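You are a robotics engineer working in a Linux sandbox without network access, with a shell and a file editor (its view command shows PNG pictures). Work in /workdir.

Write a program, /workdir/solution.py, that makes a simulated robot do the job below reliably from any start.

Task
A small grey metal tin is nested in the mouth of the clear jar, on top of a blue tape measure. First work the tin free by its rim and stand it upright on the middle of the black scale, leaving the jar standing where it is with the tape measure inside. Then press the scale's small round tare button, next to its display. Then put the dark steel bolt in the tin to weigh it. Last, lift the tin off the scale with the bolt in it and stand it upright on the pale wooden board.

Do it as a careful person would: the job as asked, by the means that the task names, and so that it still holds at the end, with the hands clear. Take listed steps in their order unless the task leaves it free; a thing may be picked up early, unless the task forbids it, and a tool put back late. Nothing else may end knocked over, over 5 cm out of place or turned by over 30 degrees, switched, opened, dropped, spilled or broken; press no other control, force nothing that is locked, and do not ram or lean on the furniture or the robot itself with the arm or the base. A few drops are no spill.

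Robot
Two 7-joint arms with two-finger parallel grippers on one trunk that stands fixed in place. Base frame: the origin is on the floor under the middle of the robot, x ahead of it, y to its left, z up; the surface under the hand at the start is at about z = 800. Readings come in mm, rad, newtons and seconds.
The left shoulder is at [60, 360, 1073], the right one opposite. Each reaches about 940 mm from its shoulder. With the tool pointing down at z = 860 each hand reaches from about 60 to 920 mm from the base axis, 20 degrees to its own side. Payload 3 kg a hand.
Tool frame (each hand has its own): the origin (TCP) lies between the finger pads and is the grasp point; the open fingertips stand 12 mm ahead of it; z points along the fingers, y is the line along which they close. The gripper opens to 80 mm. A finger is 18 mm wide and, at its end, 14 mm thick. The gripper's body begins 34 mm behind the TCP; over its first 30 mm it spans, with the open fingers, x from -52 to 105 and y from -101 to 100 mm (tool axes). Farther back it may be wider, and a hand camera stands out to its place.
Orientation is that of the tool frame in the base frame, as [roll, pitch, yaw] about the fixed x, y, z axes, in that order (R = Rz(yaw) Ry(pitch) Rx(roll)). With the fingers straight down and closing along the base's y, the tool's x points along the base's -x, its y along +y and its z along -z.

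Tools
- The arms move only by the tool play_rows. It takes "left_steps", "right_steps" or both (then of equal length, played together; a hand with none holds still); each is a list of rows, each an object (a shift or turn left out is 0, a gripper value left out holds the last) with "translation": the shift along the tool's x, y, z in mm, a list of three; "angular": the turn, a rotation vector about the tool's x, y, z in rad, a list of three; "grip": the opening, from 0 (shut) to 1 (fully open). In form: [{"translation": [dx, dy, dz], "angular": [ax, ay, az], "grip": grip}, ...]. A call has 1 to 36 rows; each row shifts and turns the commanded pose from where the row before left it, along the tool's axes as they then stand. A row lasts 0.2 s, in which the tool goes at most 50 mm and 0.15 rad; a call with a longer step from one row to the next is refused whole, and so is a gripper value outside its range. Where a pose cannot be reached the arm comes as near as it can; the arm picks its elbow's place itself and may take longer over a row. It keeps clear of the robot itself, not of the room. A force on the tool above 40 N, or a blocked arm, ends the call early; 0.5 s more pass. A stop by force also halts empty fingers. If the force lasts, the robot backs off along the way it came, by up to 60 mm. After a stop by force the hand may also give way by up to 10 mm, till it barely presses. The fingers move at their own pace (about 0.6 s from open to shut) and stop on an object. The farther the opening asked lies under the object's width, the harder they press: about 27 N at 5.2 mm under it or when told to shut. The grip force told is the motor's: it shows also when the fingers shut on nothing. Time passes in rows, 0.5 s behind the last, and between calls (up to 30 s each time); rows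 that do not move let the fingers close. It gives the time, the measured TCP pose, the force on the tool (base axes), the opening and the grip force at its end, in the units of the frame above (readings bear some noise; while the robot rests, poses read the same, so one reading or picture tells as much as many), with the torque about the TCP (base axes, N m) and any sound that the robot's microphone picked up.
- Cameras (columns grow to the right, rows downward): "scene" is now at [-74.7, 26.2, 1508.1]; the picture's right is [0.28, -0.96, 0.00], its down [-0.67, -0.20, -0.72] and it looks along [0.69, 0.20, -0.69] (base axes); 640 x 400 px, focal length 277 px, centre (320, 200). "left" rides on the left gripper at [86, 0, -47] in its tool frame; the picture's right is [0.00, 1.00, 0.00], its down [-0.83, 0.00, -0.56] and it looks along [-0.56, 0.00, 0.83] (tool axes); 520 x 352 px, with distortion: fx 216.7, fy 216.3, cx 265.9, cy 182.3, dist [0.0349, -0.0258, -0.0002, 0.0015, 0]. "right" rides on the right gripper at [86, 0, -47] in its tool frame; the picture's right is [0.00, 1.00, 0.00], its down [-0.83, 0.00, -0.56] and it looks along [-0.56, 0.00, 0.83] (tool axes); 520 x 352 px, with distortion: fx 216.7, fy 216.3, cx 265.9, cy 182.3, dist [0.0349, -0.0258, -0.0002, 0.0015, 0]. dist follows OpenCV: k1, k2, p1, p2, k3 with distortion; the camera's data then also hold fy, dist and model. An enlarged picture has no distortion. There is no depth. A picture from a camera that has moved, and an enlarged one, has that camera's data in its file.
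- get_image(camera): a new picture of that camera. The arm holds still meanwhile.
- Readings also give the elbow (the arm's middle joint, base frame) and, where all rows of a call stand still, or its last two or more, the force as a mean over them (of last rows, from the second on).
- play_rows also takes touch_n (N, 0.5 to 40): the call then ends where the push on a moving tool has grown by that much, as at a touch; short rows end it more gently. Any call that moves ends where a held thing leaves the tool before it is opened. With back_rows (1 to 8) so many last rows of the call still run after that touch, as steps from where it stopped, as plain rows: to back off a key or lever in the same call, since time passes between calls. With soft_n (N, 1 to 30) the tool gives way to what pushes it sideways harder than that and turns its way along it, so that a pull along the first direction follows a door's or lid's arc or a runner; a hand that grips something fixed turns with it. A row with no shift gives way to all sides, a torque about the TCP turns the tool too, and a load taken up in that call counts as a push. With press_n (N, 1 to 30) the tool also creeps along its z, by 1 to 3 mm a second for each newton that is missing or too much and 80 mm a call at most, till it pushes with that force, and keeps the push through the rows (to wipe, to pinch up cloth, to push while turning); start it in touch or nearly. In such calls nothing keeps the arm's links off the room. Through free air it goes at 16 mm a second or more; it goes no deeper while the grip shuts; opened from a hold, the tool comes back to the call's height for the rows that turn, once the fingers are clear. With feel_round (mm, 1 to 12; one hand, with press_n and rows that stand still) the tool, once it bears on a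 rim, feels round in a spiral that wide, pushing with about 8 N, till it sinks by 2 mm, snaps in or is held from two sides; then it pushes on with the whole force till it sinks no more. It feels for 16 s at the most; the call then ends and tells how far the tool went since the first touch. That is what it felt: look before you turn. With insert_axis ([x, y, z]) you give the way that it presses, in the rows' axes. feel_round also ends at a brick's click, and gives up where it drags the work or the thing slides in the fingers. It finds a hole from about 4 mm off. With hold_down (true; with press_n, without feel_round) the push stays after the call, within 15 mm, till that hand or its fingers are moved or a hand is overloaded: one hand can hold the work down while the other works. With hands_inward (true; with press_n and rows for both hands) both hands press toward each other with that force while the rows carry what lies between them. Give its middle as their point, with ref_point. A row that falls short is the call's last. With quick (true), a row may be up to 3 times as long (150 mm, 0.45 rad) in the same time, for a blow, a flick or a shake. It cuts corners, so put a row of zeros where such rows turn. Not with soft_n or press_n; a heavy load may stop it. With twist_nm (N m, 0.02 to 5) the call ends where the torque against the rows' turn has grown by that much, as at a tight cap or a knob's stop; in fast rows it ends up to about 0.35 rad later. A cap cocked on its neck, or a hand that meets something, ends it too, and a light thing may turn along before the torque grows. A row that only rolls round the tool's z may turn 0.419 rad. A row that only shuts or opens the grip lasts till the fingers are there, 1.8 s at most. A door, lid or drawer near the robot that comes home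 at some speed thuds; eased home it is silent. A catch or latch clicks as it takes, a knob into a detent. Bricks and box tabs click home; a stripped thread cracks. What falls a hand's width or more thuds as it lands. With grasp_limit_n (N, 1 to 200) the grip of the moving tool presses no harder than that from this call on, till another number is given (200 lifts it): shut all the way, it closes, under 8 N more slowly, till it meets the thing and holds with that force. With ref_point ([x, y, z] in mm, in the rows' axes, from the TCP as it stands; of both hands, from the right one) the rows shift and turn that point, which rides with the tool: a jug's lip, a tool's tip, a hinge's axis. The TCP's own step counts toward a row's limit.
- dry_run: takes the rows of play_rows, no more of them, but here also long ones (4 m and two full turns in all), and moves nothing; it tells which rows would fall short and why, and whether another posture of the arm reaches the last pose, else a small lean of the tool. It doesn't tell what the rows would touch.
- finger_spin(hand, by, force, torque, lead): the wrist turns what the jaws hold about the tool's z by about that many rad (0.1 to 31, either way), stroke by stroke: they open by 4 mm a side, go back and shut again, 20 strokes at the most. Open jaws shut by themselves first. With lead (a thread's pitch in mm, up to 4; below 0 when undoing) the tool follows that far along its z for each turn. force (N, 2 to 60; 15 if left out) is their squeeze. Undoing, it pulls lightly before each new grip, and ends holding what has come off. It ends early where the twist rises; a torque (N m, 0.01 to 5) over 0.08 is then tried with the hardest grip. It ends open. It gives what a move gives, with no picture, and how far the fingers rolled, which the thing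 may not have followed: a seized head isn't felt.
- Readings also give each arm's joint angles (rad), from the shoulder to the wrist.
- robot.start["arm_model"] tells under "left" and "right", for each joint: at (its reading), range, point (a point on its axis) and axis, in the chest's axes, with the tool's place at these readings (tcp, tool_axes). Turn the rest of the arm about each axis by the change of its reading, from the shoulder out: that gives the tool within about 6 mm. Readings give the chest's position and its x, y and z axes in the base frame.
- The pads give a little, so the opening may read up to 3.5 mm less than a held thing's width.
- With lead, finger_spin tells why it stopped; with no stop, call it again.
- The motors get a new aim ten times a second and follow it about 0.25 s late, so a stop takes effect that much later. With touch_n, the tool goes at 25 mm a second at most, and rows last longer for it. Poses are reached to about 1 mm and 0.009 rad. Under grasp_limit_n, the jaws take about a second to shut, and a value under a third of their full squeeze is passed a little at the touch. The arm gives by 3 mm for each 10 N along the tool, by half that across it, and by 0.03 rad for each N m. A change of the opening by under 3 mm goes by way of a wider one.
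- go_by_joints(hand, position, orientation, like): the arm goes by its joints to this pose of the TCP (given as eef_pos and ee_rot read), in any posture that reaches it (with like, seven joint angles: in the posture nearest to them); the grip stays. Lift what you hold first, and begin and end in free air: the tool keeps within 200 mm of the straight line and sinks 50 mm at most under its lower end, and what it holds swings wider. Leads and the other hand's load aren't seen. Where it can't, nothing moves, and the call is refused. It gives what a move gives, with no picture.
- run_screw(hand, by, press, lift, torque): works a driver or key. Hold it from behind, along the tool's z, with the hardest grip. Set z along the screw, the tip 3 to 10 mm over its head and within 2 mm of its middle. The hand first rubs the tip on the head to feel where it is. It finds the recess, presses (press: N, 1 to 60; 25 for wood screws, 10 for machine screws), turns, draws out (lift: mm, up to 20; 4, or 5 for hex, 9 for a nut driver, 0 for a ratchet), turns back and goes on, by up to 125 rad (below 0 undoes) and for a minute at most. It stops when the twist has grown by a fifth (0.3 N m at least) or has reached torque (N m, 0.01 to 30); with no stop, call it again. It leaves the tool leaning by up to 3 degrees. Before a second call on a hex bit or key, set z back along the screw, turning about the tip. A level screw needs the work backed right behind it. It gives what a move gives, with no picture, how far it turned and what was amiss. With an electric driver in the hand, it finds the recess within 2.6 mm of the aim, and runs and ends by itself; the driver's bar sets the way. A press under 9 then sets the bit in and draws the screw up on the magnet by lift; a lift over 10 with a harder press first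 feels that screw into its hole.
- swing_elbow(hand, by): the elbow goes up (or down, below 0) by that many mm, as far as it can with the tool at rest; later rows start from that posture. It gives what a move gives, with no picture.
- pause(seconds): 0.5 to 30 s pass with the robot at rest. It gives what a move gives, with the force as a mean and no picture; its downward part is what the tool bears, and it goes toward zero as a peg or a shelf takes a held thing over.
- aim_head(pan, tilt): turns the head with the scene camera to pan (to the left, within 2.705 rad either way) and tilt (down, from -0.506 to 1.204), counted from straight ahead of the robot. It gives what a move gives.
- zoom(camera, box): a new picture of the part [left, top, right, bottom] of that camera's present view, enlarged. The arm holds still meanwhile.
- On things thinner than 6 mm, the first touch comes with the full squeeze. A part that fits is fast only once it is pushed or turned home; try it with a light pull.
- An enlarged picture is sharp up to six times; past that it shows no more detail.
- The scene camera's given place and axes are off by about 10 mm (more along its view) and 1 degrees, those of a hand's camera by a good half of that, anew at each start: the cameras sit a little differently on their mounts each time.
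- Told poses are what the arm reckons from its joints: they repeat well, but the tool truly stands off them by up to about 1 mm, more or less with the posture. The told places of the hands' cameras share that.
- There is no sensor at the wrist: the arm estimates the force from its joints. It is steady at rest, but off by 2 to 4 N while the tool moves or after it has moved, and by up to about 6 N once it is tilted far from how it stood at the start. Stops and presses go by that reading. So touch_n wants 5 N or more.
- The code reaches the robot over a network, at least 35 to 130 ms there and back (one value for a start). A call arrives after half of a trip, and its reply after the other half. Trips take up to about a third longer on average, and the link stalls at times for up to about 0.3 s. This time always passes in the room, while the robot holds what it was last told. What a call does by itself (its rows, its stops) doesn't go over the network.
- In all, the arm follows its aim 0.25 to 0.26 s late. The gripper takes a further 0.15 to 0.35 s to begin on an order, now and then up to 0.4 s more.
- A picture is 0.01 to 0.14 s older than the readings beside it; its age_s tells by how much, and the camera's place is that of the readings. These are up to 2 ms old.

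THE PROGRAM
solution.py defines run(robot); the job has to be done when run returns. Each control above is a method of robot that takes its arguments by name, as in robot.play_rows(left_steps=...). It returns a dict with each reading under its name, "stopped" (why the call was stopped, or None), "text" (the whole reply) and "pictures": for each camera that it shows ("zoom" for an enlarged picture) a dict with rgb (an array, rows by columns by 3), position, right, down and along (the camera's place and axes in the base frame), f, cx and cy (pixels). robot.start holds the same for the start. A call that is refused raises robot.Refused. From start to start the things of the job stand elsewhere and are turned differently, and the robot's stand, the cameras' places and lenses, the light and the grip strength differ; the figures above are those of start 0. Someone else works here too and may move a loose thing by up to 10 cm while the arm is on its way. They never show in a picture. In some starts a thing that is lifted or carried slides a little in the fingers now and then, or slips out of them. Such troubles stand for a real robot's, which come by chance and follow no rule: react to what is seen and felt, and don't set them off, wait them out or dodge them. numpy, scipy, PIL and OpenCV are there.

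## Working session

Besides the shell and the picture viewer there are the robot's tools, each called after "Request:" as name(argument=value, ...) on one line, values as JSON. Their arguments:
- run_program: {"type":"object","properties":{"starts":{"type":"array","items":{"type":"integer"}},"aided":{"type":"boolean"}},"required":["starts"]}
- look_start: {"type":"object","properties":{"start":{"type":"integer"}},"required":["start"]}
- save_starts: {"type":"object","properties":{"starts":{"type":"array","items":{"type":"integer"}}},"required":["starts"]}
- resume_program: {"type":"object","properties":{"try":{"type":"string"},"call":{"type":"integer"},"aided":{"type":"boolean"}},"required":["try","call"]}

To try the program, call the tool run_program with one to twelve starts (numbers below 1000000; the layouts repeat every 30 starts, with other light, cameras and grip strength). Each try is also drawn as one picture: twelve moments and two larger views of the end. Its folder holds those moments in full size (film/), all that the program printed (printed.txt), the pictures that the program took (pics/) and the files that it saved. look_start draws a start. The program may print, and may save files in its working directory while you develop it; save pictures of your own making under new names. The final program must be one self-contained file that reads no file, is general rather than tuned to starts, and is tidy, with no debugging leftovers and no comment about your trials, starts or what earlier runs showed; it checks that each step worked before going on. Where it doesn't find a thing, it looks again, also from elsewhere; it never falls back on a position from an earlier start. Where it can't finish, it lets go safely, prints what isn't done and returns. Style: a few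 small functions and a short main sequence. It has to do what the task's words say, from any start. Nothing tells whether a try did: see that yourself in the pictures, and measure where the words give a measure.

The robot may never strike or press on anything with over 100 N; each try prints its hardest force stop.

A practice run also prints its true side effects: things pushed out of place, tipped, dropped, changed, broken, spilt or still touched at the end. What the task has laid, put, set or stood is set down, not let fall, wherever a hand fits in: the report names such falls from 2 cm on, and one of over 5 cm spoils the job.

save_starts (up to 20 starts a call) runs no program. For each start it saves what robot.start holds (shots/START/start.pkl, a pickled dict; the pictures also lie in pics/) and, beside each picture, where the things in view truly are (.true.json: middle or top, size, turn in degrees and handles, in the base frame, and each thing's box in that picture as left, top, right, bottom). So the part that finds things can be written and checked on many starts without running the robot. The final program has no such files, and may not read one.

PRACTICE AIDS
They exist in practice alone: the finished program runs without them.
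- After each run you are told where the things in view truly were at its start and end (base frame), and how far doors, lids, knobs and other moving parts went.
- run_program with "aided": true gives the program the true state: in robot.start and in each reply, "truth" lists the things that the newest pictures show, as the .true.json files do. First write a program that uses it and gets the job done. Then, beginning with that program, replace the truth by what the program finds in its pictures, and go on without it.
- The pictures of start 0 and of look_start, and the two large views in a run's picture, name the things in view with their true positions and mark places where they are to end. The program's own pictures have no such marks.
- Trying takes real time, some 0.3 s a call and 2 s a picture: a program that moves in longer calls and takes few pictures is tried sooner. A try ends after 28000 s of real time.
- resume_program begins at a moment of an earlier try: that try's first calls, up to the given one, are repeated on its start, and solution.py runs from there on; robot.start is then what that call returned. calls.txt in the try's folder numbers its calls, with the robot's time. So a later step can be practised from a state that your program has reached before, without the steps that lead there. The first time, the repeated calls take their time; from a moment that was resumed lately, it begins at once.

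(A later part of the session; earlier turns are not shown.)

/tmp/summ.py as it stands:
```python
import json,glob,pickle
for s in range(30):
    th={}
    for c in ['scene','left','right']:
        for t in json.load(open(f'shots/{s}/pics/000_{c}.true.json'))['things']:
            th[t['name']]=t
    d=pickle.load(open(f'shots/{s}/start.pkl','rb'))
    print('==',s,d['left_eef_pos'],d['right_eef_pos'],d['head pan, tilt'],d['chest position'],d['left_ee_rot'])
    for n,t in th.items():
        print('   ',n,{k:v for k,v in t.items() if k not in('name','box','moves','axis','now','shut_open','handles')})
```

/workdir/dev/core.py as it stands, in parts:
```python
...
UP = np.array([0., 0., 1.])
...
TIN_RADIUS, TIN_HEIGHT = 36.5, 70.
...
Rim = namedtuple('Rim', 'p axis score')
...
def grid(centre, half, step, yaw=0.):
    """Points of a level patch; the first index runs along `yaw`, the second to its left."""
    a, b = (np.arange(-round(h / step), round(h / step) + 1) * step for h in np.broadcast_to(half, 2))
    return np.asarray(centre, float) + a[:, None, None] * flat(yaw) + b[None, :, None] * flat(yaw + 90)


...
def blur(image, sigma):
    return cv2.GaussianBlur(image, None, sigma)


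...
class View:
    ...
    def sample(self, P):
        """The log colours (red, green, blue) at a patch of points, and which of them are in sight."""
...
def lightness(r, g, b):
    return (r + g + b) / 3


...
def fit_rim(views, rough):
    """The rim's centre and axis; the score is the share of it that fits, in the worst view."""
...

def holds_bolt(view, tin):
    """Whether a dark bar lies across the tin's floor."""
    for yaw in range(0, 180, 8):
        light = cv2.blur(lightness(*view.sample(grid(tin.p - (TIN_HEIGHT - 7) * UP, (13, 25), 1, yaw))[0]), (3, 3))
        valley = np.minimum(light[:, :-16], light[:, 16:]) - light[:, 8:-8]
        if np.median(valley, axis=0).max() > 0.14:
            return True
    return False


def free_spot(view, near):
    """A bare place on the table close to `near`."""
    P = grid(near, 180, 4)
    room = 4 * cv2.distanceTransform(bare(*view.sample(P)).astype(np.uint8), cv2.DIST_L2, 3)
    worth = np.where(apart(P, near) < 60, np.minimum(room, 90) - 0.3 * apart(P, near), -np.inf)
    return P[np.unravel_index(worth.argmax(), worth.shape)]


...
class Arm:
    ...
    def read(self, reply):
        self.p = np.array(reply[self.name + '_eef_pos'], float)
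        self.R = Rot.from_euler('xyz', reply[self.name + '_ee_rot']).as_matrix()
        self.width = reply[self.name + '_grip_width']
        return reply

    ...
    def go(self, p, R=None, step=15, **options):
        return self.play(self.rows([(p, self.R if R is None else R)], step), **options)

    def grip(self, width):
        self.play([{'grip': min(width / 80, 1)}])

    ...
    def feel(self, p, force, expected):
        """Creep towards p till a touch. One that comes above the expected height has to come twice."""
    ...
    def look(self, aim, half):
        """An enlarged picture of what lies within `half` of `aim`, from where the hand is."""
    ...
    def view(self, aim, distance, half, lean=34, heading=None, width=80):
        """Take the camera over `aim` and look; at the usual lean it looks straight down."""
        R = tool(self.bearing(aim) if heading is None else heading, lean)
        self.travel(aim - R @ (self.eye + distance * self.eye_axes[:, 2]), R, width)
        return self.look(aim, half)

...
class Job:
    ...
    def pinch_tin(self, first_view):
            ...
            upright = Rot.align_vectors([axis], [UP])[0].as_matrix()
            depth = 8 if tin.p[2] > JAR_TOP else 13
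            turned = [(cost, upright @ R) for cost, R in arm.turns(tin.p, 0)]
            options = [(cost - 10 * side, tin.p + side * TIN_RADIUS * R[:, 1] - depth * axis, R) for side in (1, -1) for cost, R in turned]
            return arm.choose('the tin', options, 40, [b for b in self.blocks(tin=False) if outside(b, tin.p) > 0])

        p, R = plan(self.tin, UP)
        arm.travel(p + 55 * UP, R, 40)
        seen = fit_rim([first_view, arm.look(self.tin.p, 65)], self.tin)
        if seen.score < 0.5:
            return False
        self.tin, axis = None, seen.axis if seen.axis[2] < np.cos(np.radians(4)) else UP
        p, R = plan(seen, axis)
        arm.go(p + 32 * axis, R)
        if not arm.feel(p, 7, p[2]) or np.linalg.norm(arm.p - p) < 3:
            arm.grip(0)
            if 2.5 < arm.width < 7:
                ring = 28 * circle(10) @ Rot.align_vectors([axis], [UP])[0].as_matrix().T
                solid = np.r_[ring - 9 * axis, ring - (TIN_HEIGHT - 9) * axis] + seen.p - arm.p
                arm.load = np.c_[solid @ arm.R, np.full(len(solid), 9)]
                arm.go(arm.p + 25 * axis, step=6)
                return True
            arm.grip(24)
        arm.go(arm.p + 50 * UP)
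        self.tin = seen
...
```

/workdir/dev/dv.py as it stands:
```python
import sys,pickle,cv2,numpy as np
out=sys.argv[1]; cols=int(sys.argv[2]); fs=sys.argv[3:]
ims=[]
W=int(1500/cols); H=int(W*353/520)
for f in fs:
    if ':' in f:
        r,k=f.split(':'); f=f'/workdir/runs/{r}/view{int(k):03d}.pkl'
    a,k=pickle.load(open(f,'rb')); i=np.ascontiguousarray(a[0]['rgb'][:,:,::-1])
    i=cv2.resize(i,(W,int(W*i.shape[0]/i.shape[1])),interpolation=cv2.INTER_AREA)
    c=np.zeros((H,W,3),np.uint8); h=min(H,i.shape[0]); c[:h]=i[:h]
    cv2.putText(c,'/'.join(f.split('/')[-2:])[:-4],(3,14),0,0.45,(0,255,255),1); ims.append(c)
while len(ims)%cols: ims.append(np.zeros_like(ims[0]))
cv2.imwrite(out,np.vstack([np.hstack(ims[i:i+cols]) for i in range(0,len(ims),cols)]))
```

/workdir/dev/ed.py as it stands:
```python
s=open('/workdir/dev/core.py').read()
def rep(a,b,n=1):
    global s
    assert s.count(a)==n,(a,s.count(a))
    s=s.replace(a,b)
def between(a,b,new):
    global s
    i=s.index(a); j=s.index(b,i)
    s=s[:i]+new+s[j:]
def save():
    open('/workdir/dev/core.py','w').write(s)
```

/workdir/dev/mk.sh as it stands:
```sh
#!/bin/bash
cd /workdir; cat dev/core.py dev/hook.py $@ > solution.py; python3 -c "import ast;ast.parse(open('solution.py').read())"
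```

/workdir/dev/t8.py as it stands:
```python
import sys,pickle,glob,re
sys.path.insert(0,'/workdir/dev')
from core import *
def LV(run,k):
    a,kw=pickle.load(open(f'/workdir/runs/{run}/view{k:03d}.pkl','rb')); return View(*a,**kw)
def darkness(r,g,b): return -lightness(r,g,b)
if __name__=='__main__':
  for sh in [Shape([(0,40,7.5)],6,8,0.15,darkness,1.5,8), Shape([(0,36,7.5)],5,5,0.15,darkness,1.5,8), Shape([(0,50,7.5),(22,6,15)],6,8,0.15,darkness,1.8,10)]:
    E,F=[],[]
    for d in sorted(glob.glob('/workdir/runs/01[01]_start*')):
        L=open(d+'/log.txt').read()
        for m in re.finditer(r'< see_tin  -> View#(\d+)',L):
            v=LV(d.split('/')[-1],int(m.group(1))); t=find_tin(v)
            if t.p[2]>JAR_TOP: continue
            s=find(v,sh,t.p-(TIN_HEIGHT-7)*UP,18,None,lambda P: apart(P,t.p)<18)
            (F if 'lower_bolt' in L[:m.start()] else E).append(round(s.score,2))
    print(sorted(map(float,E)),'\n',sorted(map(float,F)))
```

View /workdir/runs/015_start211/film.png

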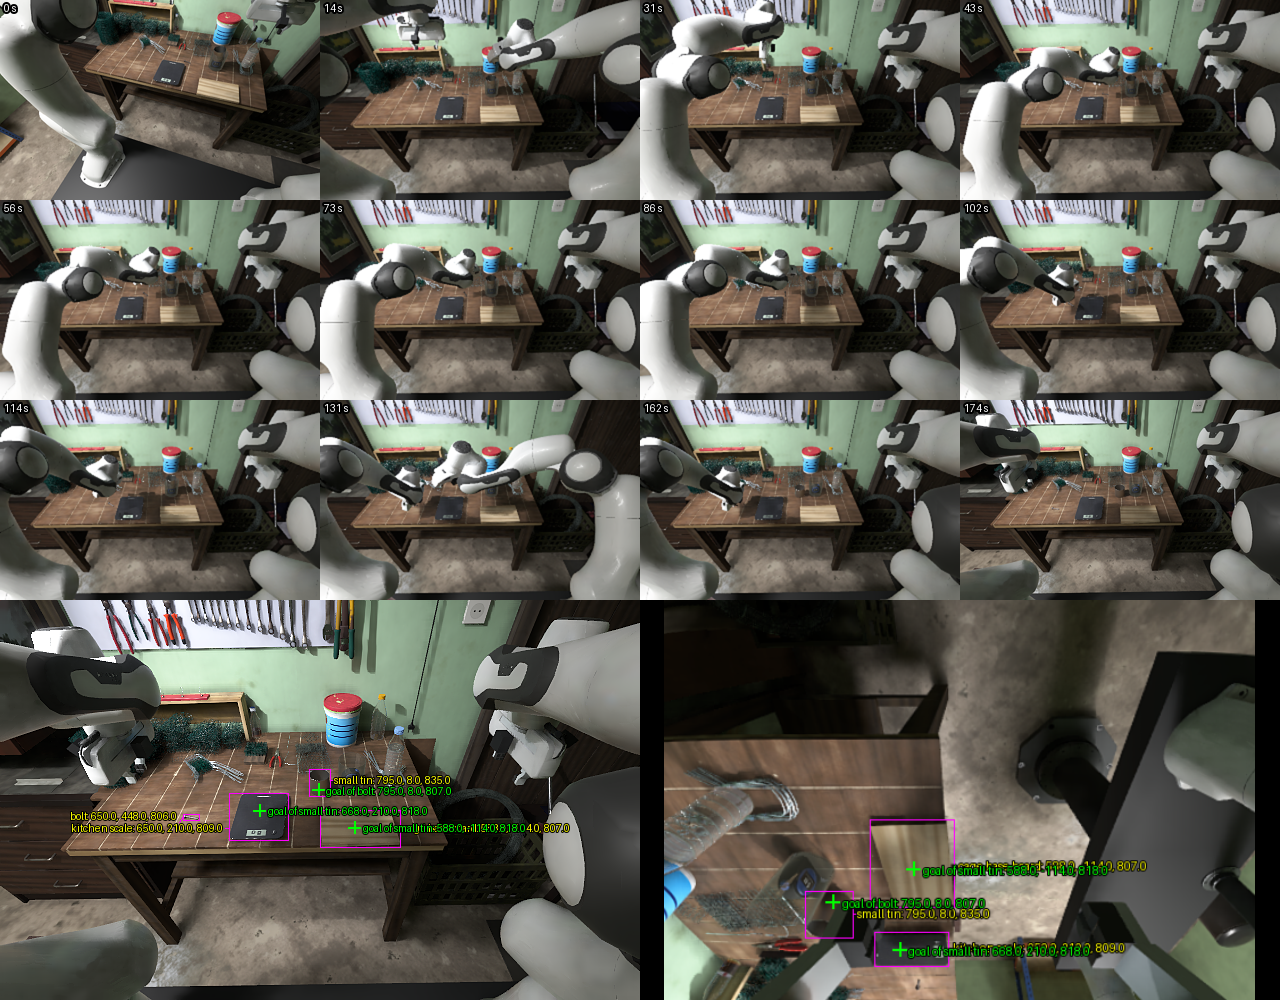

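```bash
cd /workdir; cat > dev/t30.py <<'EOF'
import sys,glob,re
sys.path.insert(0,'/workdir/dev')
from t8 import *
np.set_printoptions(precision=2,suppress=True,linewidth=200)
def mounted(run,k,L):
    return LV(run,k)
def bar(view,tin,gaps,wide=25,long=13,q=50):
    best=0
    for yaw in range(0,180,8):
        light=cv2.blur(lightness(*view.sample(grid(tin.p-(TIN_HEIGHT-7)*UP,(long,wide),1,yaw))[0]),(3,3))
        for g in gaps:
            valley=np.minimum(light[:,:-2*g],light[:,2*g:])-light[:,g:-g]
            best=max(best,np.percentile(valley,q,axis=0).max())
    return best
two=[];E=[];F=[]
for d in sorted(glob.glob('/workdir/runs/01[0-9]_start*')):
    run=d.split('/')[-1]; L=open(d+'/log.txt').read()
    for m in re.finditer(r'= fit_rim \(View#(\d+), View#(\d+)\) .*-> Rim\(\[([^\]]*)\], tilt ([\d.]+)@[-\d]+, ([\d.]+)\)',L):
        p=np.array(m.group(3).split(),float); s=fit_rim([LV(run,int(m.group(2)))],Rim(p,UP,0))
        two.append((round(float(s.score),2),float(m.group(5)),round(float(np.linalg.norm(s.p-p)),1),run,m.group(2)))
    if run.endswith('203'): continue
    for m in re.finditer(r'= fit_rim \(View#(\d+)\) .*-> Rim\(\[([^\]]*)\], tilt ([\d.]+)@[-\d]+, ([\d.]+)\).*\n.*< see_tin',L):
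        p=np.array(m.group(2).split(),float)
        if p[2]>920 or p[2]<880: continue
        v=LV(run,int(m.group(1))); t=Rim(p,UP,1)
        r=[bar(v,t,[8]),bar(v,t,[8],29),bar(v,t,[4,8],27),bar(v,t,[4,8,12],29),bar(v,t,[4,8],27,13,30),bar(v,t,[3,5,8],27,15,35)]
        (F if 'lower_bolt' in L[:m.start()] else E).append((r,run,m.group(1)))
two.sort(); print(two[:12]); print(sorted(t[2] for t in two)[-12:])
for k in range(6):
    print(k,'empty',[(round(float(e[0][k]),2),e[1][2:],e[2]) for e in sorted(E,key=lambda e:-e[0][k])[:3]],'full',[(round(float(e[0][k]),2),e[1][2:],e[2]) for e in sorted(F,key=lambda e:e[0][k])[:4]])
print(len(E),len(F))
EOF
python3 dev/t30.py
```

```text
[(0.37, 0.3, 5.7, '014_start203', '34'), (0.41, 0.21, 16.0, '014_start203', '37'), (0.42, 0.4, 18.9, '014_start203', '47'), (0.5, 0.3, 16.2, '014_start203', '31'), (0.55, 0.34, 15.5, '014_start203', '50'), (0.78, 0.79, 2.0, '014_start206', '54'), (0.79, 0.73, 2.5, '014_start205', '39'), (0.79, 0.75, 1.2, '015_start206', '40'), (0.8, 0.67, 0.8, '014_start205', '23'), (0.82, 0.79, 1.7, '015_start202', '24'), (0.84, 0.86, 2.6, '014_start201', '40'), (0.87, 0.87, 0.4, '012_start123', '14')]
[1.6, 1.7, 2.0, 2.1, 2.4, 2.5, 2.6, 5.7, 15.5, 16.0, 16.2, 18.9]
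0 empty [(0.14, '5_start206', '27'), (0.09, '4_start205', '22'), (0.08, '5_start209', '27')] full [(0.07, '5_start202', '44'), (0.29, '5_start208', '42'), (0.31, '3_start128', '22'), (0.31, '5_start202', '34')]
1 empty [(0.14, '1_start20', '18'), (0.13, '5_start206', '27'), (0.11, '3_start175', '19')] full [(0.29, '5_start208', '42'), (0.31, '3_start128', '22'), (0.31, '5_start202', '34'), (0.32, '2_start144', '21')]
2 empty [(0.14, '5_start206', '27'), (0.12, '1_start20', '18'), (0.1, '5_start209', '27')] full [(0.31, '3_start128', '22'), (0.31, '5_start202', '34'), (0.32, '2_start144', '21'), (0.32, '2_start149', '21')]
3 empty [(0.16, '5_start206', '27'), (0.14, '1_start20', '18'), (0.13, '5_start209', '27')] full [(0.4, '3_start132', '24'), (0.41, '4_start206', '47'), (0.42, '2_start123', '21'), (0.44, '2_start144', '21')]
4 empty [(0.13, '5_start206', '27'), (0.08, '4_start205', '22'), (0.07, '1_start20', '18')] full [(0.26, '4_start206', '47'), (0.27, '5_start202', '34'), (0.28, '3_start132', '24'), (0.28, '2_start144', '21')]
5 empty [(0.11, '5_start206', '27'), (0.08, '4_start205', '22'), (0.05, '5_start209', '27')] full [(0.27, '5_start202', '34'), (0.28, '4_start206', '47'), (0.28, '5_start208', '42'), (0.29, '4_start201', '33')]
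51 124
```

```bash
cd /workdir/dev; cat > e3.py <<'EOF'
from ed import *
between('''def holds_bolt(view, tin):''','''def free_spot(''','''def holds_bolt(view, tin):
    """Whether a dark bar lies across the tin's floor."""
    for yaw in range(0, 180, 8):
        light = cv2.blur(lightness(*view.sample(grid(tin.p - (TIN_HEIGHT - 7) * UP, (13, 29), 1, yaw))[0]), (3, 3))
        for half in (4, 8, 12):
            valley = np.minimum(light[:, :-2 * half], light[:, 2 * half:]) - light[:, half:-half]
            if np.median(valley, axis=0).max() > 0.26:
                return True
    return False


''')
rep('''        seen = fit_rim([first_view, arm.look(self.tin.p, 65)], self.tin)
        if seen.score < 0.5:
            return False
''','''        close_view = arm.look(self.tin.p, 65)
        seen = fit_rim([first_view, close_view], self.tin)
        if fit_rim([close_view], seen).score < 0.5:
            return False
''')
rep('''        if not arm.feel(p, 7, p[2]) or np.linalg.norm(arm.p - p) < 3:
            arm.grip(0)
            if 2.5 < arm.width < 7:''','''        if arm.feel(p, 7, p[2]):
            arm.go(arm.p + 3 * axis)
        if np.linalg.norm(arm.p - p) < 10:
            arm.grip(0)
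            if 2.5 < arm.width < 8:''')
save()
EOF
python3 e3.py; cd ..; dev/mk.sh
```

```text
(no output)
```

Request:
run_program(starts=[48311,90127,733402,15558,264819,581243,377776,812345,999020,42424,650107,123456])

```text
start 48311: the program ran to its end; ended at 214 s after 112 calls; force stops 0; side effects: none; picture: runs/016_start48311/film.png
truly, at the start (base frame, mm): small tin middle [759.0, -176.0, 906.0], turned -90.0 degrees; kitchen scale pan top [618.0, 110.0, 818.0], turned -90.0 degrees; kitchen scale tare button middle [514.0, 55.0, 819.0], slid to -0.0 (shut 0.0, open 2.0); bolt middle [772.0, 1.0, 806.0], turned 152.0 degrees; cage base board middle [612.0, -168.0, 807.0], turned 83.0 degrees; kitchen scale middle [600.0, 110.0, 809.0], turned -90.0 degrees; bottle cap middle [839.0, -381.0, 995.0], turned -70.0 degrees; brush jar middle [760.0, -180.0, 860.0], turned -90.0 degrees; tape measure middle [760.0, -180.0, 837.0], turned -90.0 degrees; water bottle middle [839.0, -381.0, 899.0], turned -70.0 degrees
truly, at the end (base frame, mm): small tin middle [616.0, -170.0, 850.0], turned -94.0 degrees; kitchen scale pan top [618.0, 110.0, 818.0], turned -90.0 degrees; kitchen scale tare button middle [514.0, 55.0, 819.0], slid to -0.0 (shut 0.0, open 2.0); bolt middle [613.0, -155.0, 825.0], turned 118.0 degrees; cage base board middle [612.0, -168.0, 807.0], turned 83.0 degrees; bottle cap middle [839.0, -381.0, 995.0], turned -70.0 degrees; water bottle middle [839.0, -381.0, 899.0], turned -70.0 degrees
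truly, parts that move: kitchen scale tare button slides from 0 (shut) to 2 (open) mm: -0 at the start, -0 to 1.5 on the way, -0 at the end; row of wire ends turns from 0 (shut) to 100 (open) degrees: -0 at the start, -0 to -0 on the way, -0 at the end; row of wire tips turns from 0 (shut) to 120 (open) degrees: -0 at the start, -0 to -0 on the way, -0 at the end; row of wire ends turns from 0 (shut) to 100 (open) degrees: -0 at the start, -0 to -0 on the way, -0 at the end; row of wire tips turns from 0 (shut) to 120 (open) degrees: -0 at the start, -0 to -0 on the way, -0 at the end; row of wire ends turns from 0 (shut) to 100 (open) degrees: -0 at the start, -0 to -0 on the way, -0 at the end; row of wire ends turns from 0 (shut) to 100 (open) degrees: -0 at the start, -0 to -0 on the way, -0 at the end; row of wire tips turns from 0 (shut) to 120 (open) degrees: -0 at the start, -0 to -0 on the way, -0 at the end
Done.
time 213.9 calls 112 views 32

start 90127: the program ran to its end; ended at 193 s after 101 calls; force stops 0; side effects: none; picture: runs/016_start90127/film.png
truly, at the start (base frame, mm): small tin middle [859.0, -126.0, 906.0], turned -90.0 degrees; kitchen scale pan top [718.0, 160.0, 818.0], turned -90.0 degrees; kitchen scale tare button middle [614.0, 105.0, 819.0], slid to -0.0 (shut 0.0, open 2.0); bolt middle [903.0, 173.0, 806.0], turned 134.0 degrees; cage base board middle [664.0, -264.0, 807.0], turned -105.0 degrees; kitchen scale middle [700.0, 160.0, 809.0], turned -90.0 degrees
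truly, at the end (base frame, mm): small tin middle [665.0, -264.0, 850.0], turned -102.0 degrees; kitchen scale pan top [718.0, 160.0, 818.0], turned -90.0 degrees; kitchen scale tare button middle [614.0, 105.0, 819.0], slid to -0.0 (shut 0.0, open 2.0); bolt middle [672.0, -261.0, 825.0], turned 95.0 degrees; cage base board middle [664.0, -264.0, 807.0], turned -105.0 degrees
truly, parts that move: kitchen scale tare button slides from 0 (shut) to 2 (open) mm: -0 at the start, -0 to 1.5 on the way, -0 at the end; long-nose pliers handle turns from 0 (shut) to 30 (open) degrees: 0 at the start, 0 to 0 on the way, 0 at the end
Done.
time 192.6 calls 101 views 31

start 733402: the program ran to its end; ended at 221 s after 113 calls; force stops 0; side effects: none; picture: runs/016_start733402/film.png
truly, at the start (base frame, mm): small tin middle [759.0, -126.0, 906.0], turned -90.0 degrees; kitchen scale pan top [618.0, 160.0, 818.0], turned -90.0 degrees; kitchen scale tare button middle [514.0, 105.0, 819.0], slid to -0.0 (shut 0.0, open 2.0); bolt middle [796.0, 143.0, 806.0], turned 166.0 degrees; cage base board middle [579.0, -274.0, 807.0], turned 1.0 degrees; kitchen scale middle [600.0, 160.0, 809.0], turned -90.0 degrees; bottle cap middle [839.0, -331.0, 995.0], turned -70.0 degrees
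truly, at the end (base frame, mm): small tin middle [579.0, -277.0, 850.0], turned -101.0 degrees; kitchen scale pan top [618.0, 160.0, 818.0], turned -90.0 degrees; kitchen scale tare button middle [514.0, 105.0, 819.0], slid to -0.0 (shut 0.0, open 2.0); bolt middle [574.0, -277.0, 825.0], turned 106.0 degrees; cage base board middle [579.0, -274.0, 807.0], turned 1.0 degrees; bottle cap middle [839.0, -331.0, 995.0], turned -70.0 degrees; kitchen scale middle [600.0, 160.0, 809.0], turned -90.0 degrees; water bottle middle [839.0, -331.0, 899.0], turned -70.0 degrees
truly, parts that move: kitchen scale tare button slides from 0 (shut) to 2 (open) mm: -0 at the start, -0 to 1.6 on the way, -0 at the end; row of wire tips turns from 0 (shut) to 120 (open) degrees: -0 at the start, -0 to -0 on the way, -0 at the end; row of wire ends turns from 0 (shut) to 100 (open) degrees: -0 at the start, -0 to -0 on the way, -0 at the end; row of wire ends turns from 0 (shut) to 100 (open) degrees: -0 at the start, -0 to -0 on the way, -0 at the end; row of wire tips turns from 0 (shut) to 120 (open) degrees: -0 at the start, -0 to -0 on the way, -0 at the end; row of wire ends turns from 0 (shut) to 100 (open) degrees: 0 at the start, 0 to 0 on the way, 0 at the end; row of wire tips turns from 0 (shut) to 120 (open) degrees: -0 at the start, -0 to -0 on the way, -0 at the end; row of wire tips turns from 0 (shut) to 120 (open) degrees: -0 at the start, -0 to -0 on the way, -0 at the end
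Done.
time 221.3 calls 113 views 32

start 15558: the program ran to its end; ended at 212 s after 113 calls; force stops 0; side effects: none; picture: runs/016_start15558/film.png
truly, at the start (base frame, mm): small tin middle [809.0, -76.0, 906.0], turned -90.0 degrees; kitchen scale pan top [668.0, 210.0, 818.0], turned -90.0 degrees; kitchen scale tare button middle [564.0, 155.0, 819.0], slid to -0.0 (shut 0.0, open 2.0); bolt middle [911.0, 229.0, 806.0], turned -11.0 degrees; cage base board middle [619.0, -192.0, 807.0], turned -128.0 degrees; bottle cap middle [889.0, -281.0, 995.0], turned -70.0 degrees; kitchen scale middle [650.0, 210.0, 809.0], turned -90.0 degrees; brush jar middle [810.0, -80.0, 860.0], turned -90.0 degrees; tape measure middle [810.0, -80.0, 837.0], turned -90.0 degrees
truly, at the end (base frame, mm): small tin middle [621.0, -192.0, 850.0], turned -96.0 degrees; kitchen scale pan top [668.0, 210.0, 818.0], turned -90.0 degrees; kitchen scale tare button middle [564.0, 155.0, 819.0], slid to -0.0 (shut 0.0, open 2.0); bolt middle [621.0, -193.0, 825.0], turned -64.0 degrees; cage base board middle [619.0, -192.0, 807.0], turned -128.0 degrees; kitchen scale middle [650.0, 210.0, 809.0], turned -90.0 degrees; bottle cap middle [889.0, -281.0, 995.0], turned -70.0 degrees
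truly, parts that move: kitchen scale tare button slides from 0 (shut) to 2 (open) mm: -0 at the start, -0 to 1.6 on the way, -0 at the end; long-nose pliers handle turns from 0 (shut) to 30 (open) degrees: 0 at the start, 0 to 0 on the way, 0 at the end
Done.
time 211.7 calls 113 views 32

start 264819: the program ran to its end; ended at 215 s after 112 calls; force stops 0; side effects: none; picture: runs/016_start264819/film.png
truly, at the start (base frame, mm): small tin middle [809.0, -126.0, 906.0], turned -90.0 degrees; kitchen scale pan top [668.0, 160.0, 818.0], turned -90.0 degrees; kitchen scale tare button middle [564.0, 105.0, 819.0], slid to -0.0 (shut 0.0, open 2.0); bolt middle [899.0, 105.0, 806.0], turned 0.0 degrees; cage base board middle [667.0, -219.0, 807.0], turned -89.0 degrees
truly, at the end (base frame, mm): small tin middle [671.0, -219.0, 850.0], turned -102.0 degrees; kitchen scale pan top [668.0, 160.0, 818.0], turned -90.0 degrees; kitchen scale tare button middle [564.0, 105.0, 819.0], slid to -0.0 (shut 0.0, open 2.0); bolt middle [674.0, -219.0, 825.0], turned 116.0 degrees; cage base board middle [667.0, -219.0, 807.0], turned -89.0 degrees; bottle cap middle [889.0, -331.0, 995.0], turned -70.0 degrees; kitchen scale middle [650.0, 160.0, 809.0], turned -90.0 degrees
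truly, parts that move: kitchen scale tare button slides from 0 (shut) to 2 (open) mm: -0 at the start, -0 to 1.5 on the way, -0 at the end; row of wire tips turns from 0 (shut) to 120 (open) degrees: -0 at the start, -0 to -0 on the way, -0 at the end; long-nose pliers handle turns from 0 (shut) to 30 (open) degrees: 0 at the start, 0 to 0 on the way, 0 at the end; row of wire tips turns from 0 (shut) to 120 (open) degrees: -0 at the start, -0 to -0 on the way, -0 at the end; row of wire tips turns from 0 (shut) to 120 (open) degrees: -0 at the start, -0 to -0 on the way, -0 at the end
Done.
time 215.1 calls 112 views 32

start 581243: the program ran to its end; ended at 220 s after 113 calls; force stops 0; side effects: none; picture: runs/016_start581243/film.png
truly, at the start (base frame, mm): small tin middle [810.0, -176.0, 906.0], turned -90.0 degrees; kitchen scale pan top [668.0, 110.0, 818.0], turned -90.0 degrees; kitchen scale tare button middle [564.0, 55.0, 819.0], slid to -0.0 (shut 0.0, open 2.0); bolt middle [849.0, 9.0, 806.0], turned 153.0 degrees; cage base board middle [604.0, -178.0, 807.0], turned 100.0 degrees; bottle cap middle [889.0, -381.0, 995.0], turned -70.0 degrees; kitchen scale middle [650.0, 110.0, 809.0], turned -90.0 degrees; brush jar middle [810.0, -180.0, 860.0], turned -90.0 degrees; tape measure middle [810.0, -180.0, 837.0], turned -90.0 degrees; water bottle middle [889.0, -381.0, 899.0], turned -70.0 degrees
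truly, at the end (base frame, mm): small tin middle [606.0, -183.0, 850.0], turned -85.0 degrees; kitchen scale pan top [668.0, 110.0, 818.0], turned -90.0 degrees; kitchen scale tare button middle [564.0, 55.0, 819.0], slid to -0.0 (shut 0.0, open 2.0); bolt middle [600.0, -185.0, 825.0], turned 119.0 degrees; cage base board middle [604.0, -178.0, 807.0], turned 100.0 degrees; bottle cap middle [889.0, -381.0, 995.0], turned -70.0 degrees
truly, parts that move: kitchen scale tare button slides from 0 (shut) to 2 (open) mm: -0 at the start, -0 to 1.5 on the way, -0 at the end; row of wire ends turns from 0 (shut) to 100 (open) degrees: -0 at the start, -0 to -0 on the way, -0 at the end; row of wire tips turns from 0 (shut) to 120 (open) degrees: -0 at the start, -0 to -0 on the way, -0 at the end; row of wire tips turns from 0 (shut) to 120 (open) degrees: -0 at the start, -0 to -0 on the way, -0 at the end; long-nose pliers handle turns from 0 (shut) to 30 (open) degrees: 0 at the start, 0 to 0 on the way, 0 at the end
Done.
time 220.1 calls 113 views 32

start 377776: the program ran to its end; ended at 211 s after 112 calls; force stops 0; side effects: none; picture: runs/016_start377776/film.png
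truly, at the start (base frame, mm): small tin middle [759.0, -126.0, 906.0], turned -90.0 degrees; kitchen scale pan top [618.0, 160.0, 818.0], turned -90.0 degrees; kitchen scale tare button middle [514.0, 105.0, 819.0], slid to -0.0 (shut 0.0, open 2.0); bolt middle [772.0, 107.0, 806.0], turned -4.0 degrees; cage base board middle [591.0, -221.0, 807.0], turned -86.0 degrees; bottle cap middle [839.0, -331.0, 995.0], turned -70.0 degrees; brush jar middle [760.0, -130.0, 860.0], turned -90.0 degrees; water bottle middle [839.0, -331.0, 899.0], turned -70.0 degrees; tape measure middle [760.0, -130.0, 837.0], turned -90.0 degrees; kitchen scale middle [600.0, 160.0, 809.0], turned -90.0 degrees; wire frame middle [867.0, -330.0, 812.0], turned -92.0 degrees; wire frame middle [873.0, -322.0, 814.0], turned -84.0 degrees; wire frame middle [863.0, -331.0, 808.0], turned -92.0 degrees
truly, at the end (base frame, mm): small tin middle [595.0, -224.0, 850.0], turned -98.0 degrees; kitchen scale pan top [618.0, 160.0, 818.0], turned -90.0 degrees; kitchen scale tare button middle [514.0, 105.0, 819.0], slid to -0.0 (shut 0.0, open 2.0); bolt middle [588.0, -224.0, 825.0], turned -69.0 degrees; cage base board middle [591.0, -221.0, 807.0], turned -86.0 degrees; bottle cap middle [839.0, -331.0, 995.0], turned -70.0 degrees; kitchen scale middle [600.0, 160.0, 809.0], turned -90.0 degrees; water bottle middle [839.0, -331.0, 899.0], turned -70.0 degrees
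truly, parts that move: kitchen scale tare button slides from 0 (shut) to 2 (open) mm: -0 at the start, -0 to 1.6 on the way, -0 at the end; row of wire tips turns from 0 (shut) to 120 (open) degrees: -0 at the start, -0 to -0 on the way, -0 at the end; row of wire ends turns from 0 (shut) to 100 (open) degrees: -0 at the start, -0 to -0 on the way, 0 at the end; row of wire ends turns from 0 (shut) to 100 (open) degrees: -0 at the start, -0 to -0 on the way, -0 at the end; row of wire tips turns from 0 (shut) to 120 (open) degrees: -0 at the start, -0 to -0 on the way, -0 at the end; row of wire ends turns from 0 (shut) to 100 (open) degrees: 0 at the start, 0 to 0 on the way, 0 at the end; row of wire tips turns from 0 (shut) to 120 (open) degrees: -0 at the start, -0 to -0 on the way, -0 at the end; row of wire ends turns from 0 (shut) to 100 (open) degrees: -0 at the start, -0 to -0 on the way, -0 at the end
Done.
time 210.6 calls 112 views 32

start 812345: the program ran to its end; ended at 205 s after 102 calls; force stops 0; side effects: none; picture: runs/016_start812345/film.png
truly, at the start (base frame, mm): small tin middle [809.0, -126.0, 906.0], turned -90.0 degrees; kitchen scale pan top [668.0, 160.0, 818.0], turned -90.0 degrees; kitchen scale tare button middle [564.0, 105.0, 819.0], slid to -0.0 (shut 0.0, open 2.0); bolt middle [890.0, 100.0, 806.0], turned -92.0 degrees; cage base board middle [624.0, -284.0, 807.0], turned 179.0 degrees; kitchen scale middle [650.0, 160.0, 809.0], turned -90.0 degrees
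truly, at the end (base frame, mm): small tin middle [627.0, -287.0, 850.0], turned -105.0 degrees; kitchen scale pan top [668.0, 160.0, 818.0], turned -90.0 degrees; kitchen scale tare button middle [564.0, 105.0, 819.0], slid to -0.0 (shut 0.0, open 2.0); bolt middle [621.0, -290.0, 825.0], turned -64.0 degrees; cage base board middle [624.0, -284.0, 807.0], turned 179.0 degrees; bottle cap middle [889.0, -331.0, 995.0], turned -70.0 degrees; kitchen scale middle [650.0, 160.0, 809.0], turned -90.0 degrees
truly, parts that move: kitchen scale tare button slides from 0 (shut) to 2 (open) mm: -0 at the start, -0 to 1.5 on the way, -0 at the end; long-nose pliers handle turns from 0 (shut) to 30 (open) degrees: 0 at the start, 0 to 0 on the way, 0 at the end; row of wire tips turns from 0 (shut) to 120 (open) degrees: -0 at the start, -0 to -0 on the way, -0 at the end; row of wire tips turns from 0 (shut) to 120 (open) degrees: -0 at the start, -0 to -0 on the way, -0 at the end; row of wire tips turns from 0 (shut) to 120 (open) degrees: -0 at the start, -0 to -0 on the way, -0 at the end
Done.
time 204.7 calls 102 views 31

start 999020: the program ran to its end; ended at 218 s after 112 calls; force stops 0; side effects: none; picture: runs/016_start999020/film.png
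truly, at the start (base frame, mm): small tin middle [760.0, -176.0, 906.0], turned -90.0 degrees; kitchen scale pan top [618.0, 110.0, 818.0], turned -90.0 degrees; kitchen scale tare button middle [514.0, 55.0, 819.0], slid to -0.0 (shut 0.0, open 2.0); bolt middle [805.0, 88.0, 806.0], turned -166.0 degrees; cage base board middle [564.0, -194.0, 807.0], turned 83.0 degrees; bottle cap middle [839.0, -381.0, 995.0], turned -70.0 degrees; kitchen scale middle [600.0, 110.0, 809.0], turned -90.0 degrees
truly, at the end (base frame, mm): small tin middle [563.0, -196.0, 850.0], turned -86.0 degrees; kitchen scale pan top [618.0, 110.0, 818.0], turned -90.0 degrees; kitchen scale tare button middle [514.0, 55.0, 819.0], slid to -0.0 (shut 0.0, open 2.0); bolt middle [556.0, -197.0, 825.0], turned -74.0 degrees; cage base board middle [564.0, -194.0, 807.0], turned 83.0 degrees; bottle cap middle [839.0, -381.0, 995.0], turned -70.0 degrees; water bottle middle [839.0, -381.0, 899.0], turned -70.0 degrees
truly, parts that move: kitchen scale tare button slides from 0 (shut) to 2 (open) mm: -0 at the start, -0 to 1.6 on the way, -0 at the end; row of wire ends turns from 0 (shut) to 100 (open) degrees: -0 at the start, -0 to -0 on the way, -0 at the end; row of wire tips turns from 0 (shut) to 120 (open) degrees: -0 at the start, -0 to -0 on the way, -0 at the end; row of wire ends turns from 0 (shut) to 100 (open) degrees: -0 at the start, -0 to -0 on the way, -0 at the end; row of wire tips turns from 0 (shut) to 120 (open) degrees: -0 at the start, -0 to -0 on the way, -0 at the end; row of wire ends turns from 0 (shut) to 100 (open) degrees: -0 at the start, -0 to -0 on the way, -0 at the end; row of wire ends turns from 0 (shut) to 100 (open) degrees: -0 at the start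, -0 to -0 on the way, -0 at the end; long-nose pliers handle turns from 0 (shut) to 30 (open) degrees: 0 at the start, 0 to 0 on the way, 0 at the end
Done.
time 218.2 calls 112 views 32

start 42424: the program ran to its end; ended at 196 s after 103 calls; force stops 0; side effects: oil tin is still touched; picture: runs/016_start42424/film.png
truly, at the start (base frame, mm): small tin middle [809.0, -126.0, 906.0], turned -90.0 degrees; kitchen scale pan top [668.0, 160.0, 818.0], turned -90.0 degrees; kitchen scale tare button middle [564.0, 105.0, 819.0], slid to -0.0 (shut 0.0, open 2.0); bolt middle [808.0, 192.0, 806.0], turned -25.0 degrees; cage base board middle [585.0, -132.0, 807.0], turned -93.0 degrees; bottle cap middle [889.0, -331.0, 995.0], turned -70.0 degrees; kitchen scale middle [650.0, 160.0, 809.0], turned -90.0 degrees; brush jar middle [810.0, -130.0, 860.0], turned -90.0 degrees; tape measure middle [810.0, -130.0, 837.0], turned -90.0 degrees
truly, at the end (base frame, mm): small tin middle [481.0, 429.0, 1111.0], turned -26.0 degrees; kitchen scale pan top [668.0, 160.0, 818.0], turned -90.0 degrees; kitchen scale tare button middle [564.0, 105.0, 819.0], slid to -0.0 (shut 0.0, open 2.0); bolt middle [481.0, 429.0, 1084.0], turned 0.0 degrees; cage base board middle [585.0, -132.0, 807.0], turned -93.0 degrees; bottle cap middle [889.0, -331.0, 995.0], turned -70.0 degrees; kitchen scale middle [650.0, 160.0, 809.0], turned -90.0 degrees
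truly, parts that move: kitchen scale tare button slides from 0 (shut) to 2 (open) mm: -0 at the start, -0 to 1.5 on the way, -0 at the end; long-nose pliers handle turns from 0 (shut) to 30 (open) degrees: 0 at the start, 0 to 0 on the way, 0 at the end; row of wire ends turns from 0 (shut) to 100 (open) degrees: 0 at the start, 0 to 0 on the way, 0 at the end; row of wire tips turns from 0 (shut) to 120 (open) degrees: -0 at the start, -0 to -0 on the way, -0 at the end; row of wire tips turns from 0 (shut) to 120 (open) degrees: -0 at the start, -0 to -0 on the way, -0 at the end; row of wire tips turns from 0 (shut) to 120 (open) degrees: -0 at the start, -0 to -0 on the way, -0 at the end
Not done: weighing the bolt in the tin, standing the tin on the board (the tin is nowhere to be seen).
time 195.9 calls 103 views 33

start 650107: the program ran to its end; ended at 201 s after 102 calls; force stops 0; side effects: none; picture: runs/016_start650107/film.png
truly, at the start (base frame, mm): small tin middle [860.0, -126.0, 906.0], turned -90.0 degrees; kitchen scale pan top [718.0, 160.0, 818.0], turned -90.0 degrees; kitchen scale tare button middle [614.0, 105.0, 819.0], slid to -0.0 (shut 0.0, open 2.0); bolt middle [903.0, 173.0, 806.0], turned 134.0 degrees; cage base board middle [664.0, -264.0, 807.0], turned -105.0 degrees; bottle cap middle [939.0, -331.0, 995.0], turned -70.0 degrees; kitchen scale middle [700.0, 160.0, 809.0], turned -90.0 degrees
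truly, at the end (base frame, mm): small tin middle [665.0, -268.0, 850.0], turned -93.0 degrees; kitchen scale pan top [718.0, 160.0, 818.0], turned -90.0 degrees; kitchen scale tare button middle [614.0, 105.0, 819.0], slid to -0.0 (shut 0.0, open 2.0); bolt middle [658.0, -269.0, 825.0], turned 118.0 degrees; cage base board middle [664.0, -264.0, 807.0], turned -105.0 degrees
truly, parts that move: kitchen scale tare button slides from 0 (shut) to 2 (open) mm: -0 at the start, -0 to 1.6 on the way, -0 at the end; long-nose pliers handle turns from 0 (shut) to 30 (open) degrees: 0 at the start, 0 to 0 on the way, 0 at the end
Done.
time 200.6 calls 102 views 31

start 123456: the program ran to its end; ended at 201 s after 103 calls; force stops 0; side effects: none; picture: runs/016_start123456/film.png
truly, at the start (base frame, mm): small tin middle [809.0, -76.0, 906.0], turned -90.0 degrees; kitchen scale pan top [668.0, 210.0, 818.0], turned -90.0 degrees; kitchen scale tare button middle [564.0, 155.0, 819.0], slid to -0.0 (shut 0.0, open 2.0); bolt middle [849.0, 73.0, 806.0], turned 34.0 degrees; cage base board middle [623.0, -177.0, 807.0], turned 59.0 degrees; kitchen scale middle [650.0, 210.0, 809.0], turned -90.0 degrees
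truly, at the end (base frame, mm): small tin middle [631.0, -181.0, 850.0], turned -89.0 degrees; kitchen scale pan top [668.0, 210.0, 818.0], turned -90.0 degrees; kitchen scale tare button middle [564.0, 155.0, 819.0], slid to -0.0 (shut 0.0, open 2.0); bolt middle [624.0, -166.0, 825.0], turned 115.0 degrees; cage base board middle [623.0, -177.0, 807.0], turned 59.0 degrees; kitchen scale middle [650.0, 210.0, 809.0], turned -90.0 degrees; bottle cap middle [889.0, -281.0, 995.0], turned -70.0 degrees
truly, parts that move: kitchen scale tare button slides from 0 (shut) to 2 (open) mm: -0 at the start, -0 to 1.5 on the way, -0 at the end; long-nose pliers handle turns from 0 (shut) to 30 (open) degrees: 0 at the start, 0 to 0 on the way, 0 at the end; row of wire tips turns from 0 (shut) to 120 (open) degrees: -0 at the start, -0 to -0 on the way, -0 at the end
Done.
time 201.2 calls 103 views 31
```

```bash
cd /workdir; python3 dev/summ.py 016; sed -n '/> take_bolt/,/> tin_to_scale/p' runs/016_start42424/log.txt | tail -32 | cut -c1-200;  sed -n '/> weigh_bolt/,$p' runs/016_start42424/log.txt | cut -c1-200 | head -34; python3 dev/dv.py viz/m.png 3 016_start42424:{23,24,25}
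```

```text
016_start15558 pb pb tin dz+1 w4.8/4.8/4.8 z:T tin dz+1 w4.8/4.8/4.8 | Done. time 211.7 calls 113 views 32
016_start42424 pb pb tin dz+1 w4.5/4.5/4.5 z:T | Not done: weighing the bolt in the tin, standing the tin on the board (the tin is nowhere to be seen time 195.9 calls 103 views 33
016_start48311 pb pb tin dz-2 w4.7/4.7/4.7 z:T tin dz+0 w4.7/4.7/4.7 | Done. time 213.9 calls 112 views 32
016_start90127 pb tin dz-0 w4.7/4.7/4.4 z:T tin dz+0 w4.7/4.7/4.7 | Done. time 192.6 calls 101 views 31
016_start123456 pb tin dz+3 w5.9/5.6/4.5 z:T tin dz+6 w4.5/4.5/4.2 | Done. time 201.2 calls 103 views 31
016_start264819 pb pb tin dz+1 w4.6/4.6/4.6 z:T tin dz+1 w4.9/4.9/4.9 | Done. time 215.1 calls 112 views 32
016_start377776 pb pb tin dz+0 w4.7/4.6/4.6 z:T tin dz-0 w4.7/4.7/4.7 | Done. time 210.6 calls 112 views 32
016_start581243 pb pb tin dz+3 w4.2/4.2/4.2 z:T tin dz+1 w4.2/4.2/4.2 | Done. time 220.1 calls 113 views 32
016_start650107 pb tin dz+2 w4.4/4.2/4.2 z:T tin dz+2 w4.2/4.2/4.2 | Done. time 200.6 calls 102 views 31
016_start733402 pb pb tin dz-0 w4.6/4.6/4.6 z:T tin dz+0 w4.6/4.6/4.6 | Done. time 221.3 calls 113 views 32
016_start812345 pb tin dz+0 w4.7/4.7/4.5 z:T tin dz+0 w4.8/4.7/4.7 | Done. time 204.7 calls 102 views 31
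016_start999020 pb pb tin dz-0 w4.2/3.9/3.9 z:T tin dz-0 w4.2/3.9/3.9 | Done. time 218.2 calls 112 views 32
  24   39.4     = plan_bolt  Spot([806.8 192.8 805. ], 66.0, 0.81) -> ([808.1 194.2 813.6], R(h 46, lean 25)) [0.1s]
  25   45.0     . l 14  [808.3 194.1 922.3] R(h 46, lean 25) w 60.1 F [-1. -0.  1.] 
  26   45.0     = find_bolt  View#14 -> Spot([806.2 191.6 805. ], 66.0, 0.86) [0.3s]
  26   45.0     > pinch_bolt  Spot([806.2 191.6 805. ], 66.0, 0.86)
  27   45.0       = choose left 'the bolt' [190] 40  -> ([807.5 193.  813.6], R(h 46, lean 25)) [0.0s]
  27   45.0       = plan_bolt  Spot([806.2 191.6 805. ], 66.0, 0.86) -> ([807.5 193.  813.6], R(h 46, lean 25)) [0.1s]
  28   46.7       . l 1  [808.3 194.1 922.4] R(h 46, lean 25) w 56.0 F [-1.  0.  1.] 
  29   48.5       . l 6  [808.1 193.  839.2] R(h 46, lean 25) w 56.0 F [-1. -0.  2.] 
  30   52.8       . l 20 {'touch_n': 5} [807.3 192.4 814.2] R(h 46, lean 25) w 56.0 F [-1.  1.  2.] STOP row 18 (left hand): touch; the commanded pose now lies on the row's line, as far along as the t
  30   52.8       = feel left [807.5 193.  808.6] 5 814.6 -> True [0.0s]
  31   53.6       . l 1  [807.4 192.6 816.3] R(h 46, lean 25) w 56.0 F [-1. -0.  0.] 
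  32   55.1       . l 1  [807.3 192.7 816.3] R(h 46, lean 25) w 6.6 F [-1.  0.  2.] 
  33   56.3       . l 1  [807.3 192.7 816.3] R(h 46, lean 25) w 28.6 F [-1.  0.  2.] 
  34   58.5       . l 8  [807.6 192.7 923.3] R(h 46, lean 25) w 28.6 F [-1. -0.  1.] 
  34   58.5     < pinch_bolt  -> False 
  35   58.5     = choose left 'the bolt' [190] 40  -> ([804.1 189.1 813.6], R(h 46, lean 25)) [0.0s]
  35   58.5     = plan_bolt  Spot([807.6 192.7 805. ], 46.0, 0.00) -> ([804.1 189.1 813.6], R(h 46, lean 25)) [0.0s]
  36   60.1     . l 3  [804.6 189.5 923.2] R(h 46, lean 25) w 59.5 F [-2.  0.  1.] 
  37   60.1     = find_bolt  View#15 -> Spot([806.4 192.7 805. ], 46.0, 0.84) [0.2s]
  37   60.1     > pinch_bolt  Spot([806.4 192.7 805. ], 46.0, 0.84)
  38   60.1       = choose left 'the bolt' [190] 40  -> ([802.9 189.1 813.6], R(h 46, lean 25)) [0.0s]
  38   60.1       = plan_bolt  Spot([806.4 192.7 805. ], 46.0, 0.84) -> ([802.9 189.1 813.6], R(h 46, lean 25)) [0.0s]
  39   61.7       . l 1  [804.6 189.5 923.2] R(h 46, lean 25) w 33.5 F [-2.  0.  0.] 
  40   63.5       . l 6  [803.3 188.  839.4] R(h 46, lean 25) w 33.5 F [-1. -0.  2.] 
  41   67.8       . l 20 {'touch_n': 5} [802.2 189.5 814.2] R(h 46, lean 25) w 33.5 F [-1.  0.  1.] STOP row 19 (left hand): touch; the commanded pose now lies on the row's line, as far along as the t
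  41   67.8       = feel left [802.9 189.1 808.6] 5 814.6 -> True [0.0s]
  42   68.6       . l 1  [802.7 189.  816.2] R(h 46, lean 25) w 33.5 F [-1. -1. -0.] 
  43   69.8       . l 1  [802.6 189.1 816. ] R(h 46, lean 25) w 6.6 F [-2. -1.  1.] 
  43   69.8     < pinch_bolt  -> True 
  43   69.8   > carry_bolt  [670.7 395.3 850. ] 15
  45   74.6     . l 16  [670.8 395.6 850.5] R(h 73, lean 15) w 6.6 F [-1. -1.  1.] 
  45   74.6 > tin_to_scale 
  77  135.2 > weigh_bolt 
  77  135.2   > lower_bolt 
  77  135.2     > carry_bolt  [669.2 160.6 979.3] 10
  79  140.3       . l 17  [669.8 160.6 979.1] R(h 52, lean 10) w 6.6 F [-2.  1. -1.] 
  80  140.3     = spot_rim (View#24) -> Rim([669.2 160.6 890. ], tilt 0.0@0, 0.61) [0.2s]
  80  140.3     = fit_rim (View#24) Rim([669.2 160.6 890. ], tilt 0.0@0, 0.61) -> Rim([668.6 160.2 885.3], tilt 0.2@107, 0.87) [0.0s]
  81  141.9     . l 4  [663.  154.2 941.8] R(h 51, lean 20) w 6.6 F [1. 0. 1.] 
  82  149.7     . l 36 {'touch_n': 6} [664.6 156.4 883.5] R(h 51, lean 20) w 6.6 F [-0.  1.  1.] 
  83  152.7     . l 12 {'touch_n': 6} [665.2 157.1 863.8] R(h 51, lean 20) w 6.6 F [1. 0. 1.] 
  83  152.7     = feel left [664.3 154.9 866.5] 6 870.5 -> False [0.0s]
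  84  153.9     . l 1  [665.2 157.1 864. ] R(h 51, lean 20) w 11.6 F [1. 0. 1.] 
  85  156.4     . l 9  [663.8 154.8 946.1] R(h 51, lean 20) w 11.6 F [ 0. -0.  1.] 
  85  156.4   > see_tin  left [668.6 160.2 885.3]
  86  165.8     . l 20  [626.7 174.9 998.5] R(h -18, lean 34) w 12.5 F [-0.  1. -1.] 
  87  165.8     = spot_rim (View#25) -> Rim([690.6  60.2 890. ], tilt 0.0@0, 0.43) [0.1s]
  87  165.8     = fit_rim (View#25) Rim([690.6  60.2 890. ], tilt 0.0@0, 0.43) -> Rim([ 707.   155.6 1080. ], tilt 0.0@157, 0.00) [0.0s]
  88  169.1     . l 7  [ 711.   147.1 1113.5] R(h -18, lean 18) w 12.6 F [-2.  0.  0.] 
  89  169.1     = spot_rim (View#26) -> Rim([746.6  54.2 950. ], tilt 0.0@0, 0.39) [0.4s]
  89  169.1     = fit_rim (View#26) Rim([746.6  54.2 950. ], tilt 0.0@0, 0.39) -> Rim([ 758.6   69.1 1007.1], tilt 31.7@-74, 0.29) [0.0s]
  90  172.4     . l 8  [ 595.2  -72.1 1113.4] R(h -39, lean 34) w 12.6 F [ 1. -1.  1.] 
  91  172.4     = spot_rim (View#27) -> Rim([ 690. -166.  935.], tilt 0.0@0, 0.42) [0.4s]
  91  172.4     = fit_rim (View#27) Rim([ 690. -166.  935.], tilt 0.0@0, 0.42) -> Rim([ 595.1 -106.8 1194.9], tilt 0.0@-136, 0.00) [0.0s]
  92  175.6     . l 8  [ 589.4  166.6 1114.3] R(h -20, lean 34) w 12.6 F [ 0. -1.  0.] 
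  93  175.6     = spot_rim (View#28) -> Rim([686. -36. 900.], tilt 0.0@0, 0.42) [0.4s]
  93  175.6     = fit_rim (View#28) Rim([686. -36. 900.], tilt 0.0@0, 0.42) -> Rim([682.8  -3.2 953.9], tilt 12.6@-100, 0.37) [0.0s]
  94  178.4     . l 8  [ 586.4  397.2 1114.3] R(h 4, lean 34) w 12.7 F [-1.  0.  1.] 
  95  178.4     = spot_rim (View#29) -> Rim([670. 264. 945.], tilt 0.0@0, 0.38) [0.4s]
  95  178.4     = fit_rim (View#29) Rim([670. 264. 945.], tilt 0.0@0, 0.38) -> Rim([666.2 278.7 971.1], tilt 10.3@-6, 0.18) [0.0s]
  96  183.9     . l 14  [ 814.   -76.7 1113.2] R(h -30, lean 34) w 12.7 F [-1. -0.  2.] 
  97  183.9     = spot_rim (View#30) -> Rim([ 662. -190.  890.], tilt 0.0@0, 0.45) [0.4s]
  97  183.9     = fit_rim (View#30) Rim([ 662. -190.  890.], tilt 0.0@0, 0.45) -> Rim([ 683.6 -174.8  938.9], tilt 28.8@-74, 0.35) [0.0s]
  98  186.6     . l 8  [ 807.3  162.7 1112.2] R(h -15, lean 34) w 12.7 F [-0.  0.  1.] 
  99  186.6     = spot_rim (View#31) -> Rim([870. 332. 895.], tilt 0.0@0, 0.40) [0.4s]
  99  186.6     = fit_rim (View#31) Rim([870. 332. 895.], tilt 0.0@0, 0.40) -> Rim([859.9 286.5 975.6], tilt 24.7@126, 0.30) [0.0s]
```

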